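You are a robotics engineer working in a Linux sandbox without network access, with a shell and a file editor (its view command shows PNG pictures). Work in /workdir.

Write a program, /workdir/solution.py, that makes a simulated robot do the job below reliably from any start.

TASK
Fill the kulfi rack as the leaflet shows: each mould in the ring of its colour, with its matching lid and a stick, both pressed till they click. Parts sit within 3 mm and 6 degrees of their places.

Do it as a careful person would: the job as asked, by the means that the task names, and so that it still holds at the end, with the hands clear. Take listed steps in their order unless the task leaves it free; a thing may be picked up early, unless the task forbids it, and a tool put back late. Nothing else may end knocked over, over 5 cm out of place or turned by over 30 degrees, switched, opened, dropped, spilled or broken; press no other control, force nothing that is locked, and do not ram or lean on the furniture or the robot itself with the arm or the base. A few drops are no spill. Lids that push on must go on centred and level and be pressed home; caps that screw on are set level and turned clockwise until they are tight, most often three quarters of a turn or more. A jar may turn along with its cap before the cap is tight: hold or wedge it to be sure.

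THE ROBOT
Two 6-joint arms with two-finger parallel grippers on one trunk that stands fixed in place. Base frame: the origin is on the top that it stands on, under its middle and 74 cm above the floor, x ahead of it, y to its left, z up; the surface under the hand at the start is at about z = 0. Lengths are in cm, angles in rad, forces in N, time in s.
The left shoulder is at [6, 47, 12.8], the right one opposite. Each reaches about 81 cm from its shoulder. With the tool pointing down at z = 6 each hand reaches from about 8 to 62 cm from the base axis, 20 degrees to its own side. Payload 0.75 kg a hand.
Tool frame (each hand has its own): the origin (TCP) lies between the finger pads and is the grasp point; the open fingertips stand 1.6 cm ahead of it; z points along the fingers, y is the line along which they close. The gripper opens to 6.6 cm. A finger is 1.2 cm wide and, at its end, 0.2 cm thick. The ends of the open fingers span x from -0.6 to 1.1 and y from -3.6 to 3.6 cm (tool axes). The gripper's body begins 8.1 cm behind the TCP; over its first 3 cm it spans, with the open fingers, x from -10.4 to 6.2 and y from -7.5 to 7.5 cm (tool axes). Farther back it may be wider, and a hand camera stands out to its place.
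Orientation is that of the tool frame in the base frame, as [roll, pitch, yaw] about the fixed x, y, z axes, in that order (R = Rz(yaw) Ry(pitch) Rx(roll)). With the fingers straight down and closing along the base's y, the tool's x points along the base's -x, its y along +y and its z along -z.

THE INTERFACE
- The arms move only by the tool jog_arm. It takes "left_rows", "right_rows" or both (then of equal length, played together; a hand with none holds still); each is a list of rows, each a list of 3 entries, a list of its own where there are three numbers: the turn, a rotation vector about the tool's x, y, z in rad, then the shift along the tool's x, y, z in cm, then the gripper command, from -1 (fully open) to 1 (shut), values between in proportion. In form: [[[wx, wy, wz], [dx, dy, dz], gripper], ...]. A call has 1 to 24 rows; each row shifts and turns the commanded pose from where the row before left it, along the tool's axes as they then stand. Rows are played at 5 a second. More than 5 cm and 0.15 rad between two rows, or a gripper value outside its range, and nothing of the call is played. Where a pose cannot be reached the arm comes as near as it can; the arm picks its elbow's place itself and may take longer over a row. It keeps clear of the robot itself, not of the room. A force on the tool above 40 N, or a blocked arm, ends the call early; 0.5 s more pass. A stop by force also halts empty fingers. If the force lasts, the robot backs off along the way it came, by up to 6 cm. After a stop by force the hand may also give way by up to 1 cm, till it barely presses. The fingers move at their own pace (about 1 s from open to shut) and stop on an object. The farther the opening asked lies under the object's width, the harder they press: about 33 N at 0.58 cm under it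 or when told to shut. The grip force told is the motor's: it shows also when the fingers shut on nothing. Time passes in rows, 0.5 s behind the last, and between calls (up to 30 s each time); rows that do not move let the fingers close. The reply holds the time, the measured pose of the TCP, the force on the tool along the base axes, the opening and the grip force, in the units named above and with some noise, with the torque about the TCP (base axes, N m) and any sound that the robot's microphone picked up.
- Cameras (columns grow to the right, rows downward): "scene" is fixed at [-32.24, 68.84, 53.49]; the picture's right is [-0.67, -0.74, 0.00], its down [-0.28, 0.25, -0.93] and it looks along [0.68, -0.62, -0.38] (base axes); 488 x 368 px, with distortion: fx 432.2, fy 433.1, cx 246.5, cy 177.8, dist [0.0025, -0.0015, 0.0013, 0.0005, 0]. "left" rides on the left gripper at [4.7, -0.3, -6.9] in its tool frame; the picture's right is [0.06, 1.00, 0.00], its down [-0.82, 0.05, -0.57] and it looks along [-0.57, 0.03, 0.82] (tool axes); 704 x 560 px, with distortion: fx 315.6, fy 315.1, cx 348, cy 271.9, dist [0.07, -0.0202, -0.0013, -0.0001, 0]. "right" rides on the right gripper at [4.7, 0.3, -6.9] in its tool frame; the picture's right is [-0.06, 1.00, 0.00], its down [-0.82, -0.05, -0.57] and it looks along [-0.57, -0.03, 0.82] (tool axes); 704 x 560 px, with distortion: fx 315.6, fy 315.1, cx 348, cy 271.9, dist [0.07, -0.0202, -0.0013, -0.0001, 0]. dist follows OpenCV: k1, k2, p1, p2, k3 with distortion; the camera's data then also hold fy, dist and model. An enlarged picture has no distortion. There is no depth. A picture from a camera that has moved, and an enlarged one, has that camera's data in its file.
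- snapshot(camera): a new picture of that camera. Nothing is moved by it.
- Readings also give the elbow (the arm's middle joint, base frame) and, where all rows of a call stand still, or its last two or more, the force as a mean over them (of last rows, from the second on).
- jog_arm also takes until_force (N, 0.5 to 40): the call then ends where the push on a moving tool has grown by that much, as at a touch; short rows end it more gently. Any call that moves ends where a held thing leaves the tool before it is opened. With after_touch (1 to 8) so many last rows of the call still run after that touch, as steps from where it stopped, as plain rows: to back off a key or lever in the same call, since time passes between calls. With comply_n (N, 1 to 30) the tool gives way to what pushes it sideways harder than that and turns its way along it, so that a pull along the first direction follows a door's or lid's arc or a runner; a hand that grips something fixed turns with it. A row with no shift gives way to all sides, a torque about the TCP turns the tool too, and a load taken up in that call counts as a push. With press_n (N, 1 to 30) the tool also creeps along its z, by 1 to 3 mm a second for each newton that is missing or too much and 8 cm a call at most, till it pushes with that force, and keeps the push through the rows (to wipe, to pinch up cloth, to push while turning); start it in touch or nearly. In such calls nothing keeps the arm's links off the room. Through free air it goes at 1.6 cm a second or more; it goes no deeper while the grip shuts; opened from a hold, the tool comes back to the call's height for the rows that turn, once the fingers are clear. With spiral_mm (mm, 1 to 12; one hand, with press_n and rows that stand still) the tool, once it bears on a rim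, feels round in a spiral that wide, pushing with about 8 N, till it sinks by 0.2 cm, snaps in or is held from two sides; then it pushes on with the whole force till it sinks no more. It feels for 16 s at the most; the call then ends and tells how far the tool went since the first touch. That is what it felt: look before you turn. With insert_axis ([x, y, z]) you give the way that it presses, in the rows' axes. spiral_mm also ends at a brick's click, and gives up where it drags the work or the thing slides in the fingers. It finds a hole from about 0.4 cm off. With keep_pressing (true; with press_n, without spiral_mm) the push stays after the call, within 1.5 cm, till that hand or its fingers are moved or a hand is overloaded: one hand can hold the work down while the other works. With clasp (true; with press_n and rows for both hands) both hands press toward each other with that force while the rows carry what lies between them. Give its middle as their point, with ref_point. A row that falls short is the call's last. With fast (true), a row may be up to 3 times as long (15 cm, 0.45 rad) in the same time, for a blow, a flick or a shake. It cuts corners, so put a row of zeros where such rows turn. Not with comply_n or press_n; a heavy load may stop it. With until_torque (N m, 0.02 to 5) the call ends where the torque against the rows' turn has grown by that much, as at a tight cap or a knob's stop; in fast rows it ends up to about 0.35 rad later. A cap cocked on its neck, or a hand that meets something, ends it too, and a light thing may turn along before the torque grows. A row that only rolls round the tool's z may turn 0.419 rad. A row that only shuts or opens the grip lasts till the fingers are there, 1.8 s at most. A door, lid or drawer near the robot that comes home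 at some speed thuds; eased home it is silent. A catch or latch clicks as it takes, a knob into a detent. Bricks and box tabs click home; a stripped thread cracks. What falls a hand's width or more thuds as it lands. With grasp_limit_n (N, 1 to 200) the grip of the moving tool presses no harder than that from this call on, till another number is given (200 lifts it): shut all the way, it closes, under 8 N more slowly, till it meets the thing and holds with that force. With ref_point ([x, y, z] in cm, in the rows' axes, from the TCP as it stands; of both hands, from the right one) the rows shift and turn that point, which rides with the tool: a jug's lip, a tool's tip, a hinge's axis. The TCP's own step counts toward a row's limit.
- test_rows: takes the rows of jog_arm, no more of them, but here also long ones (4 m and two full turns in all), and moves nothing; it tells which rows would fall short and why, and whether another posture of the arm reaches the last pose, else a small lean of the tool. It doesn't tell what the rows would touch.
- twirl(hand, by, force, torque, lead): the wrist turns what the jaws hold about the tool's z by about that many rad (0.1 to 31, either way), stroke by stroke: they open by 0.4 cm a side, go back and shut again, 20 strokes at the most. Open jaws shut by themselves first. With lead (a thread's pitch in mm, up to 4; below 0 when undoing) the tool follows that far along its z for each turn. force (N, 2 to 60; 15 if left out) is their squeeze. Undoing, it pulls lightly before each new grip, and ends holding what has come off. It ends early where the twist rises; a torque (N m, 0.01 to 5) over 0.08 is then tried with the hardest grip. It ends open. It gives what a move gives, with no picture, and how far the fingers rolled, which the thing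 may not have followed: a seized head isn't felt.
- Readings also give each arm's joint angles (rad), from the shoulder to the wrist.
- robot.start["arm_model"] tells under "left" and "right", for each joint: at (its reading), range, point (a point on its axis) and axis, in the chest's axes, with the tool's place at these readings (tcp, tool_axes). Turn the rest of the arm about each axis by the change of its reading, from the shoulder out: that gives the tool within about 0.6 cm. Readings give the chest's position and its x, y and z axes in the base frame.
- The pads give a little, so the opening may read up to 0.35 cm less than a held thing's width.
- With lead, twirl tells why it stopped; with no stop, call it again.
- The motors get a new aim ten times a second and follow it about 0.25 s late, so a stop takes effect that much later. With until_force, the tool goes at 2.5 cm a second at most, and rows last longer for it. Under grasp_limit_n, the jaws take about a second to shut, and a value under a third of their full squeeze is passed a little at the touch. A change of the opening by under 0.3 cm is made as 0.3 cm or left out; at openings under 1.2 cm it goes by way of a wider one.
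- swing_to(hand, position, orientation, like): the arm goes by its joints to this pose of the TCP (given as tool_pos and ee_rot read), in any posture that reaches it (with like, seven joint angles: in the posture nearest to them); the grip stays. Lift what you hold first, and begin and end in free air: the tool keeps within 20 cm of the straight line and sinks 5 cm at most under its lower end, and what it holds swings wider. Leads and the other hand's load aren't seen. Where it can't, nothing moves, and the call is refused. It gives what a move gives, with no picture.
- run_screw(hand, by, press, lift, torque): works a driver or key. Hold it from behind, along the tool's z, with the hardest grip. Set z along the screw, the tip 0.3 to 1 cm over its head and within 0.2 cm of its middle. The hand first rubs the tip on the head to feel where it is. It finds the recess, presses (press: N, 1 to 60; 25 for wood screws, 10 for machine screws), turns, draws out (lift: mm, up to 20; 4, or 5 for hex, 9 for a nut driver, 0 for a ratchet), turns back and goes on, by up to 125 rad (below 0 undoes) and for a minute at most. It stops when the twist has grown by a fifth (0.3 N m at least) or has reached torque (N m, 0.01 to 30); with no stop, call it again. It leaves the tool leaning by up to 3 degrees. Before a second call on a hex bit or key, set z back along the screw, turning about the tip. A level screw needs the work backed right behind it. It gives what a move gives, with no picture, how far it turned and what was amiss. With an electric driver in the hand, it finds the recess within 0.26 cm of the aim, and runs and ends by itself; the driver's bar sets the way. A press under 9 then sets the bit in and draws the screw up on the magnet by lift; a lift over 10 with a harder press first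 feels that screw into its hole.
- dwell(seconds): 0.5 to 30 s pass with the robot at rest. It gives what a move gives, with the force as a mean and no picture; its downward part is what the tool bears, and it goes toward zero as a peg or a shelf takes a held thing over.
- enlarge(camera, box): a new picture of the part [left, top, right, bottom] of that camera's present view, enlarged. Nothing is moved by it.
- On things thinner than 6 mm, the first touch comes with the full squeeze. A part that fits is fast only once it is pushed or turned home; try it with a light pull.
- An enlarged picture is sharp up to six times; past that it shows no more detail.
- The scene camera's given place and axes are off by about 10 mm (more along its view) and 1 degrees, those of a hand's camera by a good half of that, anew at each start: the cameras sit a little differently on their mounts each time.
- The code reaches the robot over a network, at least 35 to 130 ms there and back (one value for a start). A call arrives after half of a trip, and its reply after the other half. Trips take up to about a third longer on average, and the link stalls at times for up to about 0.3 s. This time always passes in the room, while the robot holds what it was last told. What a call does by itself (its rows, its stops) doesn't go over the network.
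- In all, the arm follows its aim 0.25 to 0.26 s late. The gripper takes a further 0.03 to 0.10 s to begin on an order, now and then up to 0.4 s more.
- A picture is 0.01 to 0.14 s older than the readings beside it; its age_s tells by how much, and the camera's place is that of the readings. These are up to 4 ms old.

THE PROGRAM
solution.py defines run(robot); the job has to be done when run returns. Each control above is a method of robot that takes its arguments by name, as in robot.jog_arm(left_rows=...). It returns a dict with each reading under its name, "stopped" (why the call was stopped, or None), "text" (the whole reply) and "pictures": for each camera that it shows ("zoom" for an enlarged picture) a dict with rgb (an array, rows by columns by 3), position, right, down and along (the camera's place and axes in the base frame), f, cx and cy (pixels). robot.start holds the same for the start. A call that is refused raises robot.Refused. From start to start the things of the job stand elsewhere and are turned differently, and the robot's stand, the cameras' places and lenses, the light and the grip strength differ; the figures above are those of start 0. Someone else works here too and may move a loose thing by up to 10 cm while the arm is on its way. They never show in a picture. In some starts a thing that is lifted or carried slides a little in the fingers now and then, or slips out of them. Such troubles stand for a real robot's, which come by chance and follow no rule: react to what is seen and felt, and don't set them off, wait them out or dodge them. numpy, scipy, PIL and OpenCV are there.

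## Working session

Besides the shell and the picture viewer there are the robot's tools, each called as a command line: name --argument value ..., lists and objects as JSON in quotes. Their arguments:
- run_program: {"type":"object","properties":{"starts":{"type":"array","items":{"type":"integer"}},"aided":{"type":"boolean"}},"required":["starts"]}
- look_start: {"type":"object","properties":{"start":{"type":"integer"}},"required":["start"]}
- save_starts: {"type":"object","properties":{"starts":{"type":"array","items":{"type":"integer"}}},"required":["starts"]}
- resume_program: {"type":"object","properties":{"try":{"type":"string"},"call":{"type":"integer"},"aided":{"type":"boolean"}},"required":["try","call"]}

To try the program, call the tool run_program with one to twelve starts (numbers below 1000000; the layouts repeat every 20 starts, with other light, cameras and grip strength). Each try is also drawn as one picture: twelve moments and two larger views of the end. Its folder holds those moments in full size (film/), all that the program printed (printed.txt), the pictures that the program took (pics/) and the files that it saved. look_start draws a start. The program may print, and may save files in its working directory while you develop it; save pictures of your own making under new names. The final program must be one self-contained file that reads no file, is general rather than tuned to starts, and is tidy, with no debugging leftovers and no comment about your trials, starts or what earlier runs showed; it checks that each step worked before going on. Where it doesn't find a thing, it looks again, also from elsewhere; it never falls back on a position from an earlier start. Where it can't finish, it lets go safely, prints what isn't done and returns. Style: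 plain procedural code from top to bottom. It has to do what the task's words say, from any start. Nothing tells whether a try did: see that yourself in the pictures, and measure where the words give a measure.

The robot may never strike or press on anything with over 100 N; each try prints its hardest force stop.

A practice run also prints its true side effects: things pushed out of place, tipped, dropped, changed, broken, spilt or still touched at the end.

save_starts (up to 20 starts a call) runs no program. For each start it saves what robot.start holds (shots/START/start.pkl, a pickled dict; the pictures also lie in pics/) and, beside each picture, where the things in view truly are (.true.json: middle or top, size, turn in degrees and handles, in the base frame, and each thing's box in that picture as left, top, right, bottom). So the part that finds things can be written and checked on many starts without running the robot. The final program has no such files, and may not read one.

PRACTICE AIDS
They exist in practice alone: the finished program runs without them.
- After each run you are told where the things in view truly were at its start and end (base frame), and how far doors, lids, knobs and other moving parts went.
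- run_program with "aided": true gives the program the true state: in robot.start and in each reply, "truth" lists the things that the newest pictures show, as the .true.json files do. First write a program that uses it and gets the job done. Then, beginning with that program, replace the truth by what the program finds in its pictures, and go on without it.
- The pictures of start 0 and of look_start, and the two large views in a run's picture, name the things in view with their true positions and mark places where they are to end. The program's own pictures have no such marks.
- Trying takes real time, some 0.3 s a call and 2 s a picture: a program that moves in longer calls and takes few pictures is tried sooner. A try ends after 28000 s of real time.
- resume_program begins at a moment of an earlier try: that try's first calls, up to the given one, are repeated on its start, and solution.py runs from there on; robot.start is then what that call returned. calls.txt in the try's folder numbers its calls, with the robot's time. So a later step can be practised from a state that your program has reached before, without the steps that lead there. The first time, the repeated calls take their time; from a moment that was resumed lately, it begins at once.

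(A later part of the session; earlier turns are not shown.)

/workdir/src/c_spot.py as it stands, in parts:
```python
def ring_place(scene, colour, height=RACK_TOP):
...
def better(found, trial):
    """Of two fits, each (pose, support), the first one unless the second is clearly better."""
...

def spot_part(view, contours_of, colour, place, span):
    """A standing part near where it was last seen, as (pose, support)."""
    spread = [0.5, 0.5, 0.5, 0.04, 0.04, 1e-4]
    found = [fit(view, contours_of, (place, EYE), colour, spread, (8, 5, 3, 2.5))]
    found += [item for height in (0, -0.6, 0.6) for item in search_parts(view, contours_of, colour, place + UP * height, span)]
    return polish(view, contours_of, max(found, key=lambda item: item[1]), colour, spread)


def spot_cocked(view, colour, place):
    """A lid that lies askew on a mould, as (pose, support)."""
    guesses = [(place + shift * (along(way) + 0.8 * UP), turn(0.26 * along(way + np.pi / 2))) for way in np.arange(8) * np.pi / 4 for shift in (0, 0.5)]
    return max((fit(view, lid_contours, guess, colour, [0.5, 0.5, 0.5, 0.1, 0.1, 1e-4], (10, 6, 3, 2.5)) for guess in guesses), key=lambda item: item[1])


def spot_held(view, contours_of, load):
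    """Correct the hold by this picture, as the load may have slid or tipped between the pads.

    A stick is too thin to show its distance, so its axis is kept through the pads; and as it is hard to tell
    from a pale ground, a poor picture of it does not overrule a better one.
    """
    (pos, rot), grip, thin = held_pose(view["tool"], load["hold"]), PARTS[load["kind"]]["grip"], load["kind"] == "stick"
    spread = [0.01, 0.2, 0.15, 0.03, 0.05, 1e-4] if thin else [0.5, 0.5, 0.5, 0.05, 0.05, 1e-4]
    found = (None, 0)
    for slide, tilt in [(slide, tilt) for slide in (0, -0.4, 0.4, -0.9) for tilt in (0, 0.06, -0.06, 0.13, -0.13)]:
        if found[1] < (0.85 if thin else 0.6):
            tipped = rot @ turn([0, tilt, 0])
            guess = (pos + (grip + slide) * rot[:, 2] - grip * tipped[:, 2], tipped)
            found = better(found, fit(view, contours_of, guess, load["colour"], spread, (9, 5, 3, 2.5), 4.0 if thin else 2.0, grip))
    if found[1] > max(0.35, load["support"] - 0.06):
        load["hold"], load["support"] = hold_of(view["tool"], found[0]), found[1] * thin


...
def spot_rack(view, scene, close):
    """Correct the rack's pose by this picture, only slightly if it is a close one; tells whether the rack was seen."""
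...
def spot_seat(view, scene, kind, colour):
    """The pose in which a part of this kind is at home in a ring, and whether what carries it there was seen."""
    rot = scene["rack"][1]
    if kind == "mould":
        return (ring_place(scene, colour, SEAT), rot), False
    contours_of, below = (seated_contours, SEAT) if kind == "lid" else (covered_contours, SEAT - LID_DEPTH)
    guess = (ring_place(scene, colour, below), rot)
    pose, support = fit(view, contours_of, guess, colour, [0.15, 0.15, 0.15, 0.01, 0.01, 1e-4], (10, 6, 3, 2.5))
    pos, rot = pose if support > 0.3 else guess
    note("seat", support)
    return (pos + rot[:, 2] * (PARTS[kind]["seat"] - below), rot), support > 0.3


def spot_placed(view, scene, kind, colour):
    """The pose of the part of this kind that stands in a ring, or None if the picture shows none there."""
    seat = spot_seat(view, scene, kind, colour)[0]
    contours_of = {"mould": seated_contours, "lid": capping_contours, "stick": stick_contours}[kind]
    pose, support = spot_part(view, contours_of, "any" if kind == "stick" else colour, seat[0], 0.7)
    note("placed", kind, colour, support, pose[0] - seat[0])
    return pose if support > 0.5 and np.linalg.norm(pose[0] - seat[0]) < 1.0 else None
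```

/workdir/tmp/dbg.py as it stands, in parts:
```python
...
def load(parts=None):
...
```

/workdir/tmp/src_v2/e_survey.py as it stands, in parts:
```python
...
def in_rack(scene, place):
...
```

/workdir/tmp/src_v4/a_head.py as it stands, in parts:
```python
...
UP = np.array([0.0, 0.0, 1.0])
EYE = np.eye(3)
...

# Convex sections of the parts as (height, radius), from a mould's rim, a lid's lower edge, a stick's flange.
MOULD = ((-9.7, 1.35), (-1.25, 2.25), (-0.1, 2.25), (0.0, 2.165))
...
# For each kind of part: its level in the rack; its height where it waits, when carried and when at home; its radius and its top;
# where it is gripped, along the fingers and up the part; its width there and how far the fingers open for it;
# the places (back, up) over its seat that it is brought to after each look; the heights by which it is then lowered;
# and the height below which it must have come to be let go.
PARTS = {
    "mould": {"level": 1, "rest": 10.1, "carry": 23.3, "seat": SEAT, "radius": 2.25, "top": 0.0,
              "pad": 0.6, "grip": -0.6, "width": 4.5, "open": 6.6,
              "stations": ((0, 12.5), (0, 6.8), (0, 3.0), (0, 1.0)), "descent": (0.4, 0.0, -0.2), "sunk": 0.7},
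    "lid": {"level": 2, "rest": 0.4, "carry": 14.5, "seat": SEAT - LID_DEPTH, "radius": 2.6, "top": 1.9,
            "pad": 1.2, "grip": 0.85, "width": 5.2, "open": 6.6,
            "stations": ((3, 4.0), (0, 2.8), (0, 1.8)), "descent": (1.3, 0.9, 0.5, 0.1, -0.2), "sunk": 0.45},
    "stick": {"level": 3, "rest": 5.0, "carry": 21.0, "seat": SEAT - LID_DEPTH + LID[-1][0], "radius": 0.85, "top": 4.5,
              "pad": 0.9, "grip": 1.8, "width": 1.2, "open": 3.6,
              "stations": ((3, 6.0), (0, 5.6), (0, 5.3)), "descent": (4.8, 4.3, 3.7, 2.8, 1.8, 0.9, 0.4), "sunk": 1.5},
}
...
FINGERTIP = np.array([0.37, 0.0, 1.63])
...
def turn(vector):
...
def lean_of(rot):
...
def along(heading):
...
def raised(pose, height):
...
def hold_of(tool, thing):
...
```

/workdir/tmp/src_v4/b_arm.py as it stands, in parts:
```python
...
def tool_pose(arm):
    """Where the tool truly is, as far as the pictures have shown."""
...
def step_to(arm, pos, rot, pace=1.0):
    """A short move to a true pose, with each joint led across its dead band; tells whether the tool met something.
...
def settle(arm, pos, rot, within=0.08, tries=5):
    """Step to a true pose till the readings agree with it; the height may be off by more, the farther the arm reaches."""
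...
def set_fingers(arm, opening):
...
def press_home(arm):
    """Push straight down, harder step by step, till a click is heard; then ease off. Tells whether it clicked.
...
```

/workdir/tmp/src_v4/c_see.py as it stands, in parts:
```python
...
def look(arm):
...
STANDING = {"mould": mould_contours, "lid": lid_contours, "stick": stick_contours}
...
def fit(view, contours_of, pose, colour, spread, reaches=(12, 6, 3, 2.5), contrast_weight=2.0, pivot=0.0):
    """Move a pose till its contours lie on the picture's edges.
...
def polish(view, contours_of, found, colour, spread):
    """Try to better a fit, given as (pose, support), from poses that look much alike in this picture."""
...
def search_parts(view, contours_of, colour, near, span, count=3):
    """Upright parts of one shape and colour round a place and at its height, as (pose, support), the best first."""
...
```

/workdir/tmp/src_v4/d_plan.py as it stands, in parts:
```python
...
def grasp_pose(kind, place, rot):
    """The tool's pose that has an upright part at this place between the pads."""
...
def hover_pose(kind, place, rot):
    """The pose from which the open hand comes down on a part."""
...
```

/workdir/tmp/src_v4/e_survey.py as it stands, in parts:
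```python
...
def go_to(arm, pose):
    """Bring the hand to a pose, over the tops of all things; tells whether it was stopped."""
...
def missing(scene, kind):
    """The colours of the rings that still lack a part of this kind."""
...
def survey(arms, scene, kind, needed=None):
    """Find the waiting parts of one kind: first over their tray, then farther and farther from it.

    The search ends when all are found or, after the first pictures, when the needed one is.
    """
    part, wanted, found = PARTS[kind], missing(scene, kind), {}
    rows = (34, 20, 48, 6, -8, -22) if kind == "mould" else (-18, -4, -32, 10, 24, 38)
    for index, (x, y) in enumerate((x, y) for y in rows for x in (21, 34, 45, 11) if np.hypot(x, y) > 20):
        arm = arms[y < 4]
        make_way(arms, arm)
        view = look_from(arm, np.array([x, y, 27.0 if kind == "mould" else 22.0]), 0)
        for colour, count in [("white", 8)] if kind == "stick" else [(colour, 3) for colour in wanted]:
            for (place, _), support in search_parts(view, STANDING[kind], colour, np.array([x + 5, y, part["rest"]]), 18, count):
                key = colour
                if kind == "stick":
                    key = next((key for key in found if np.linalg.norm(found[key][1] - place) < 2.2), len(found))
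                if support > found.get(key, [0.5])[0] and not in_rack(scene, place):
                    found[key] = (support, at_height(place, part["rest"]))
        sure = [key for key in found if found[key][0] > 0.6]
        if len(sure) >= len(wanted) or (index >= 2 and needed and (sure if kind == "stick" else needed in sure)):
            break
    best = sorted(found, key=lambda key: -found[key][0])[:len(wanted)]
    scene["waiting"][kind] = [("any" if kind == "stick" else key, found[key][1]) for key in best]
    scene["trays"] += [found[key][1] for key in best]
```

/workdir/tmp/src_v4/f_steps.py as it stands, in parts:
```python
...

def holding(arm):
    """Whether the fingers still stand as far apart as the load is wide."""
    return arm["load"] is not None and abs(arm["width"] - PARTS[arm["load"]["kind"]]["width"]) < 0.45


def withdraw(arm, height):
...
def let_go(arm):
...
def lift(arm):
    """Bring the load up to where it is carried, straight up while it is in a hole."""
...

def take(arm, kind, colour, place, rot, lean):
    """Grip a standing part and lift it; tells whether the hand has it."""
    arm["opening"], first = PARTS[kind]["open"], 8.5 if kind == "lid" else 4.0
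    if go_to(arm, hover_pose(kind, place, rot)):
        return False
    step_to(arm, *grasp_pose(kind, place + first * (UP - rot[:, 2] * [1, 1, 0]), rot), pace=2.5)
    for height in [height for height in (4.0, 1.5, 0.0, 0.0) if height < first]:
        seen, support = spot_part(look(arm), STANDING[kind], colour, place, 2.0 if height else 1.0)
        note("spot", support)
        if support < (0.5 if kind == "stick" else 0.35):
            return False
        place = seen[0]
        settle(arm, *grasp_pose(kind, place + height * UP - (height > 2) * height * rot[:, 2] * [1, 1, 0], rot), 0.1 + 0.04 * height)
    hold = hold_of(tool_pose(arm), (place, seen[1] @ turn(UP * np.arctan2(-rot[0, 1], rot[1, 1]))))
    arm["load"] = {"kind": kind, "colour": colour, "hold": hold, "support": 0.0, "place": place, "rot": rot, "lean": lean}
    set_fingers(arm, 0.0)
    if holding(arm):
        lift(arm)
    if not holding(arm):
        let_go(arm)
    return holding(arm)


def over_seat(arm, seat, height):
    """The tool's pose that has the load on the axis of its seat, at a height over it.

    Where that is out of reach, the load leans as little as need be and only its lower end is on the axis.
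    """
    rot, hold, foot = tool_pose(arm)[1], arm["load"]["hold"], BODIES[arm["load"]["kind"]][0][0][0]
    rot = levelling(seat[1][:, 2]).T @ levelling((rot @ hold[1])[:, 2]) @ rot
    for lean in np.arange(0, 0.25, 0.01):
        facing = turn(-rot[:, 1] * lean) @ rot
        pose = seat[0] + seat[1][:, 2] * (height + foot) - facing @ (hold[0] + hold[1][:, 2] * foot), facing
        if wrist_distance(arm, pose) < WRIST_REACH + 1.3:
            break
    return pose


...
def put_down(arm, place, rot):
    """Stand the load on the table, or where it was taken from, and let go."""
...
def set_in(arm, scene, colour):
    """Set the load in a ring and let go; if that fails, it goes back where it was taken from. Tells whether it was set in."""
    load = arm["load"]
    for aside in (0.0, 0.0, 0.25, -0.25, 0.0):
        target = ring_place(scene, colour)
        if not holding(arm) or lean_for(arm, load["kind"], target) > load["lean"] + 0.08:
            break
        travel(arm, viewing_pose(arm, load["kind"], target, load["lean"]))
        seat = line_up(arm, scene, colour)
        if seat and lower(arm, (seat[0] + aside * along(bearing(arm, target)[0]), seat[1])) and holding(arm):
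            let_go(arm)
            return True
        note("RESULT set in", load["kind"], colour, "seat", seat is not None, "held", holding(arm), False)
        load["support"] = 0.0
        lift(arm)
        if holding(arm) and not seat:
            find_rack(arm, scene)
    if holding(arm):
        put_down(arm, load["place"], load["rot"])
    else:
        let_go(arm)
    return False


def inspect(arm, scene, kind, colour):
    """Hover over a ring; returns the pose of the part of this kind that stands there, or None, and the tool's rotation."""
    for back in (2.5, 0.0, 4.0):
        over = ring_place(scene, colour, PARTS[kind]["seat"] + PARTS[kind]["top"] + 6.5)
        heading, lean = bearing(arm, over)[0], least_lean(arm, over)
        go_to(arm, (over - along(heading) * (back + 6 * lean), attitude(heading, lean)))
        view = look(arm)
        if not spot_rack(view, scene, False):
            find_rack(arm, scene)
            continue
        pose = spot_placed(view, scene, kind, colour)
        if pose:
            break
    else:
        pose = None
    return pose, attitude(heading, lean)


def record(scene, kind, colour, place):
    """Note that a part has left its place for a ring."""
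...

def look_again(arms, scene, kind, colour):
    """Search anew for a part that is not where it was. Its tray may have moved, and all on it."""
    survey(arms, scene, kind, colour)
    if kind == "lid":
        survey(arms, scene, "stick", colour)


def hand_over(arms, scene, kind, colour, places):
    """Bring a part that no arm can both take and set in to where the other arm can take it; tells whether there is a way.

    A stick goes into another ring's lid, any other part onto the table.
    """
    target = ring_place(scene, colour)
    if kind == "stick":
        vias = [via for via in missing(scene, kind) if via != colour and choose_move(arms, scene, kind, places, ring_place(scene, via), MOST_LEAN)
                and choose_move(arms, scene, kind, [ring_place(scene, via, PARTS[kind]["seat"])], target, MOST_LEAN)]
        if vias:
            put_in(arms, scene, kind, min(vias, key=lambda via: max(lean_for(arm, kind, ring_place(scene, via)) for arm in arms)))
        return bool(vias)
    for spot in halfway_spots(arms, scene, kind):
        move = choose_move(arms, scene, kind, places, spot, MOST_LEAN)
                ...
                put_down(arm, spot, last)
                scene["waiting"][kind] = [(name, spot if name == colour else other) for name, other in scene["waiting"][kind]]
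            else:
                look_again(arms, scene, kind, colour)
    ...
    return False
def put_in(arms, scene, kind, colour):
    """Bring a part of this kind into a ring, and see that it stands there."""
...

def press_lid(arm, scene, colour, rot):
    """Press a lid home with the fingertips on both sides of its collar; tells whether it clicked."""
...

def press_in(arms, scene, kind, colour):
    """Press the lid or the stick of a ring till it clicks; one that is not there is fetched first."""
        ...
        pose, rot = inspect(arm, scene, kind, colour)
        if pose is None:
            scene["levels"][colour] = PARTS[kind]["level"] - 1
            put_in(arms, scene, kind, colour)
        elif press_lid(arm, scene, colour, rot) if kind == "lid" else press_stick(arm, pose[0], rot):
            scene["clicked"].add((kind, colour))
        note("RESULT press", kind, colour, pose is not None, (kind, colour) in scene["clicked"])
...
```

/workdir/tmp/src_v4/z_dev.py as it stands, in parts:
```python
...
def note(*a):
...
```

```bash
cd /workdir; python3 - <<'E'
def sub(p, old, new, n=1):
    s=open(p).read(); assert s.count(old)>=1, (p, old); assert n is None or s.count(old)==n, (p, old, s.count(old)); open(p,'w').write(s.replace(old,new))
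def between(p, a, b, new):
    s=open(p).read(); i=s.index(a); j=s.index(b,i); open(p,'w').write(s[:i]+new+s[j:])
H='src/a_head.py'
sub(H,'''# where it is gripped, along the fingers and up the part; its width there and how far the fingers open for it;
''','''# where it is gripped, along the fingers and up the part; its width there and how far the fingers open for it;
# the heights over that grip by which the open hand comes down, with a look between any two;
''')
sub(H,'''"width": 4.5, "open": 6.6,''','''"width": 4.5, "open": 6.6, "approach": (4.0, 1.5, 0.0, 0.0),''')
sub(H,'''"width": 5.2, "open": 6.6,''','''"width": 5.2, "open": 6.6, "approach": (8.5, 4.0, 2.0, 2.0, 0.0, 0.0),''')
sub(H,'''"width": 1.2, "open": 3.6,''','''"width": 1.2, "open": 3.6, "approach": (4.0, 1.5, 0.0, 0.0),''')
sub(H,'''((3, 6.0), (0, 5.6), (0, 5.3))''','''((3, 6.2), (0, 6.2), (0, 5.4))''')
C='src/c_spot.py'
between(C,'def spot_part(','def spot_held(','''def spot_cocked(view, colour, place):
    """A lid that lies askew, as (pose, support)."""
    guesses = [(place + shift * (along(way) + 0.8 * UP), turn(0.26 * along(way + np.pi / 2))) for way in np.arange(8) * np.pi / 4 for shift in (0, 0.5)]
    return max((fit(view, lid_contours, guess, colour, [0.5, 0.5, 0.5, 0.1, 0.1, 1e-4], (10, 6, 3, 2.5)) for guess in guesses), key=lambda item: item[1])


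def spot_part(view, contours_of, colour, place, span):
    """A standing part near where it was last seen, as (pose, support)."""
    spread = [0.5, 0.5, 0.5, 0.04, 0.04, 1e-4]
    found = [fit(view, contours_of, (place, EYE), colour, spread, (8, 5, 3, 2.5))]
    found += [item for height in (0, -0.6, 0.6) for item in search_parts(view, contours_of, colour, place + UP * height, span)]
    found = polish(view, contours_of, max(found, key=lambda item: item[1]), colour, spread)
    if found[1] < 0.7 and contours_of in (lid_contours, capping_contours):
        found = better(found, spot_cocked(view, colour, place))
    return found


''')
sub(C,'''for slide in (0, -0.4, 0.4, -0.9) for tilt in (0, 0.06, -0.06, 0.13, -0.13)]''','''for slide in (0, -0.4, 0.4, -0.9, 0.9) for tilt in (0, 0.06, -0.06, 0.13, -0.13, 0.25, -0.25)]''')
sub(C,'''and whether what carries it there was seen."""''','''and how well what carries it there was seen (0 if not)."""''')
sub(C,'''SEAT), rot), False''','''SEAT), rot), 0.0''')
sub(C,'''- below), rot), support > 0.3''','''- below), rot), support * (support > 0.3)''')
s=open(C).read(); s=s[:s.index('def spot_placed(')]+'''def spot_placed(view, scene, kind, colour):
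    """The pose of the part of this kind that is in a ring, or None if the picture shows none there.

    A mould's rim looks much like a lid, so a lid must fit the picture better than an open mould does.
    """
    (seat, _), open_mould = spot_seat(view, scene, kind, colour)
    contours_of = {"mould": seated_contours, "lid": capping_contours, "stick": stick_contours}[kind]
    pose, support = spot_part(view, contours_of, "any" if kind == "stick" else colour, seat, 0.7)
    note("placed", kind, colour, support, pose[0] - seat)
    return pose if support > (max(0.45, open_mould) if kind == "lid" else 0.58) and np.linalg.norm(pose[0] - seat) < 1.3 else None
'''; open(C,'w').write(s)
E_='src/e_survey.py'
sub(E_,'''and not in_rack(scene, place):''','''and not in_rack(scene, place) and place[0] < FARTHEST:''')
sub(H,'''# Convex sections''','''# What looks like a part farther ahead than this is a drawing on the leaflet.
FARTHEST = 55.0

# Convex sections''')
F='src/f_steps.py'
sub(F,'''abs(arm["width"] - PARTS[arm["load"]["kind"]]["width"]) < 0.45

''','''grips(arm, arm["load"]["kind"])

''')
sub(F,'''def holding(arm):
    """Whether the fingers still stand as far apart as the load is wide."""
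''','''def grips(arm, kind):
    """Whether the fingers stand as far apart as a part of this kind is wide."""
    return -0.45 < arm["width"] - PARTS[kind]["width"] < 0.15


def holding(arm):
''')
between(F,'def take(','def over_seat(','''def close_in(arm, kind, colour, place, rot):
    """Bring the open fingers round a standing part, by pictures; returns the part's pose, or None if it is not there."""
    first, *heights = PARTS[kind]["approach"]
    back = UP - rot[:, 2] * [1, 1, 0]
    step_to(arm, *grasp_pose(kind, place + first * back, rot), pace=2.5)
    for _ in range(3):
        for height in heights:
            seen, support = spot_part(look(arm), STANDING[kind], colour, place, 2.0 if height else 1.0)
            note("spot", support)
            if support < (0.5 if kind == "stick" else 0.4):
                return None
            place = seen[0]
            settle(arm, *grasp_pose(kind, place + height * (back if height > 2 else UP), rot), 0.1 + 0.04 * height)
        if np.linalg.norm(tool_pose(arm)[0] - grasp_pose(kind, place, rot)[0]) < 0.5:
            break
        # A finger has come down on the part.
        note("RESULT close in", kind, colour, False)
        step_to(arm, *raised(tool_pose(arm), 1.5))
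        heights = heights[-3:]
    return seen


def take(arm, kind, colour, place, rot, lean):
    """Grip a standing part and lift it; tells whether the hand has it."""
    arm["opening"] = PARTS[kind]["open"]
    seen = not go_to(arm, hover_pose(kind, place, rot)) and close_in(arm, kind, colour, place, rot)
    if not seen:
        return False
    set_fingers(arm, 0.0)
    pos, facing = hold_of(tool_pose(arm), (seen[0], seen[1] @ turn(UP * np.arctan2(-rot[0, 1], rot[1, 1]))))
    # The pads centre the part and turn its axis into their plane.
    hold = pos * [1, 0, 1], turn([0, np.arctan2(facing[0, 2], facing[2, 2]), 0])
    arm["load"] = {"kind": kind, "colour": colour, "hold": hold, "support": 0.0, "place": seen[0], "rot": rot, "lean": lean}
    if holding(arm):
        lift(arm)
    if not holding(arm):
        let_go(arm)
    return holding(arm)


''')
sub(F,'''    pos, facing = hold_of(tool_pose(arm), (seen[0], seen[1] @ turn(UP * np.arctan2(-rot[0, 1], rot[1, 1]))))
''','''    pos, facing = hold_of(tool_pose(arm), seen)
''')
sub(F,'''if that fails, it goes back where it was taken from. Tells whether it was set in."""''','''if that fails, it goes back where it was taken from.

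    Tells whether it may be in the ring, as it may even if it was lost on the way.
    """''')
sub(F,'''    if holding(arm):
        put_down(arm, load["place"], load["rot"])
    else:
        let_go(arm)
    return False
''','''    if holding(arm):
        put_down(arm, load["place"], load["rot"])
        return False
    let_go(arm)
    return True
''')
sub(F,'''                view = look(arm)
                if spot_placed(view, scene, kind, colour) or inspect(arm, scene, kind, colour)[0]:
                    record(scene, kind, colour, place)
                    if arm["clicks"] > clicks:
                        scene["clicked"].add((kind, colour))
                    return
''','''                pose = spot_placed(look(arm), scene, kind, colour) or inspect(arm, scene, kind, colour)[0]
                if pose and cocked(kind, pose):
                    note("RESULT cocked", kind, colour, False)
                    now_waits(scene, kind, colour, pose[0])
                    continue
                if pose:
                    record(scene, kind, colour, place)
                    if arm["clicks"] > clicks:
                        scene["clicked"].add((kind, colour))
                    return
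''')
sub(F,'''def look_again(''','''def now_waits(scene, kind, colour, place):
    """Note that the mould or lid of a colour is to be taken from this place."""
    scene["waiting"][kind] = [item for item in scene["waiting"][kind] if item[0] != colour] + [(colour, place)]


def cocked(kind, pose):
    return kind == "lid" and lean_of(pose[1]) > 0.14


def look_again(''')
sub(F,'''                scene["waiting"][kind] = [(name, spot if name == colour else other) for name, other in scene["waiting"][kind]]
''','''                now_waits(scene, kind, colour, spot)
''')
between(F,'def press_lid(','def press_in(','''def spot_collar(arm, scene, colour):
    """Where the top of a lid's collar is, by a picture from close by; or None."""
    view = look(arm)
    spot_rack(view, scene, True)
    (collar, _), seen = spot_seat(view, scene, "stick", colour)
    return collar if seen else None


def press_lid(arm, scene, colour, rot):
    """Press a lid home with the fingertips on both sides of its collar; tells whether it clicked."""
    settle(arm, ring_place(scene, colour, PARTS["stick"]["seat"] + 2.25) - rot @ FINGERTIP, rot, 0.15)
    collar = spot_collar(arm, scene, colour)
    if collar is None:
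        return False
    settle(arm, collar + UP * 0.35 - rot @ FINGERTIP, rot, 0.12)
    clicked = press_home(arm)
    withdraw(arm, 3.0)
    return clicked


def press_stick(arm, scene, colour, rot):
    """Grip the stick that stands in a lid and press it home; tells whether it clicked."""
    collar = ring_place(scene, colour, PARTS["stick"]["seat"])
    for height in (3.8, 1.2):
        settle(arm, *grasp_pose("stick", collar + UP * height, rot), 0.12)
        collar = spot_collar(arm, scene, colour)
        if collar is None:
            return False
    settle(arm, *grasp_pose("stick", collar + UP * 0.2, rot), 0.12)
    set_fingers(arm, 0.0)
    clicked = grips(arm, "stick") and press_home(arm)
    set_fingers(arm, 3.0)
    withdraw(arm, 4.5)
    return clicked


''')
sub(F,'''        if pose is None:
            scene["levels"][colour] = PARTS[kind]["level"] - 1
            put_in(arms, scene, kind, colour)
        elif press_lid(arm, scene, colour, rot) if kind == "lid" else press_stick(arm, pose[0], rot):
''','''        if pose is None or cocked(kind, pose):
            if pose:
                now_waits(scene, kind, colour, pose[0])
            scene["levels"][colour] = PARTS[kind]["level"] - 1
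            put_in(arms, scene, kind, colour)
        elif (press_lid if kind == "lid" else press_stick)(arm, scene, colour, rot):
''')
E
grep -n "hold\b\|\"hold\"" src/*.py | cut -c1-170
```

```text
src/a_head.py:99:def held_pose(tool, hold):
src/a_head.py:101:    return tool[0] + tool[1] @ hold[0], tool[1] @ hold[1]
src/c_spot.py:30:    """Correct the hold by this picture, as the load may have slid or tipped between the pads.
src/c_spot.py:35:    (pos, rot), grip, thin = held_pose(view["tool"], load["hold"]), PARTS[load["kind"]]["grip"], load["kind"] == "stick"
src/c_spot.py:44:        load["hold"], load["support"] = hold_of(view["tool"], found[0]), found[1] * thin
src/d_plan.py:29:    """How far the tool must lean to hold a part over a place, high enough to enter a ring."""
src/e_survey.py:32:    """Take a picture, correct the hold by it, and return it with what lies behind the load disregarded."""
src/e_survey.py:35:    return without(view, *[body_points(held_pose(view["tool"], load["hold"]), body) for body in BODIES[load["kind"]]])
src/f_steps.py:27:    height = part["carry"] - held_pose((pos, rot), arm["load"]["hold"])[0][2]
src/f_steps.py:64:    hold = pos * [1, 0, 1], turn([0, np.arctan2(facing[0, 2], facing[2, 2]), 0])
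src/f_steps.py:65:    arm["load"] = {"kind": kind, "colour": colour, "hold": hold, "support": 0.0, "place": seen[0], "rot": rot, "lean": lean}
src/f_steps.py:78:    rot, hold, foot = tool_pose(arm)[1], arm["load"]["hold"], BODIES[arm["load"]["kind"]][0][0][0]
src/f_steps.py:79:    rot = levelling(seat[1][:, 2]).T @ levelling((rot @ hold[1])[:, 2]) @ rot
src/f_steps.py:82:        pose = seat[0] + seat[1][:, 2] * (height + foot) - facing @ (hold[0] + hold[1][:, 2] * foot), facing
src/f_steps.py:101:        note("station", kind, colour, index, held_pose(tool_pose(arm), arm["load"]["hold"])[0] - seat[0] - UP * height + way * back)
src/f_steps.py:110:        reached = (held_pose(tool_pose(arm), arm["load"]["hold"])[0] - seat[0]) @ seat[1][:, 2]
src/f_steps.py:111:        note("lower", arm["load"]["kind"], arm["load"]["colour"], height, held_pose(tool_pose(arm), arm["load"]["hold"])[0] - seat[0] - UP * height)
```

```bash
cd /workdir; python3 - <<'E'
def sub(p, old, new, n=1):
    s=open(p).read(); assert s.count(old)==n, (p, old, s.count(old)); open(p,'w').write(s.replace(old,new))
sub('src/e_survey.py','''    part, wanted, found = PARTS[kind], missing(scene, kind), {}
''','''    part, wanted = PARTS[kind], missing(scene, kind)
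    found = {colour: (0.55, place) for colour, place in scene["waiting"][kind] if kind == "lid" and in_rack(scene, place)}
''')
sub('src/e_survey.py','''when the needed one is.
''','''when the needed one is.
    A lid that lies askew in the rack is taken to be there still, unless it turns up elsewhere.
''')
E
python3 tmp/build.py dev
```

```text
(no output)
```

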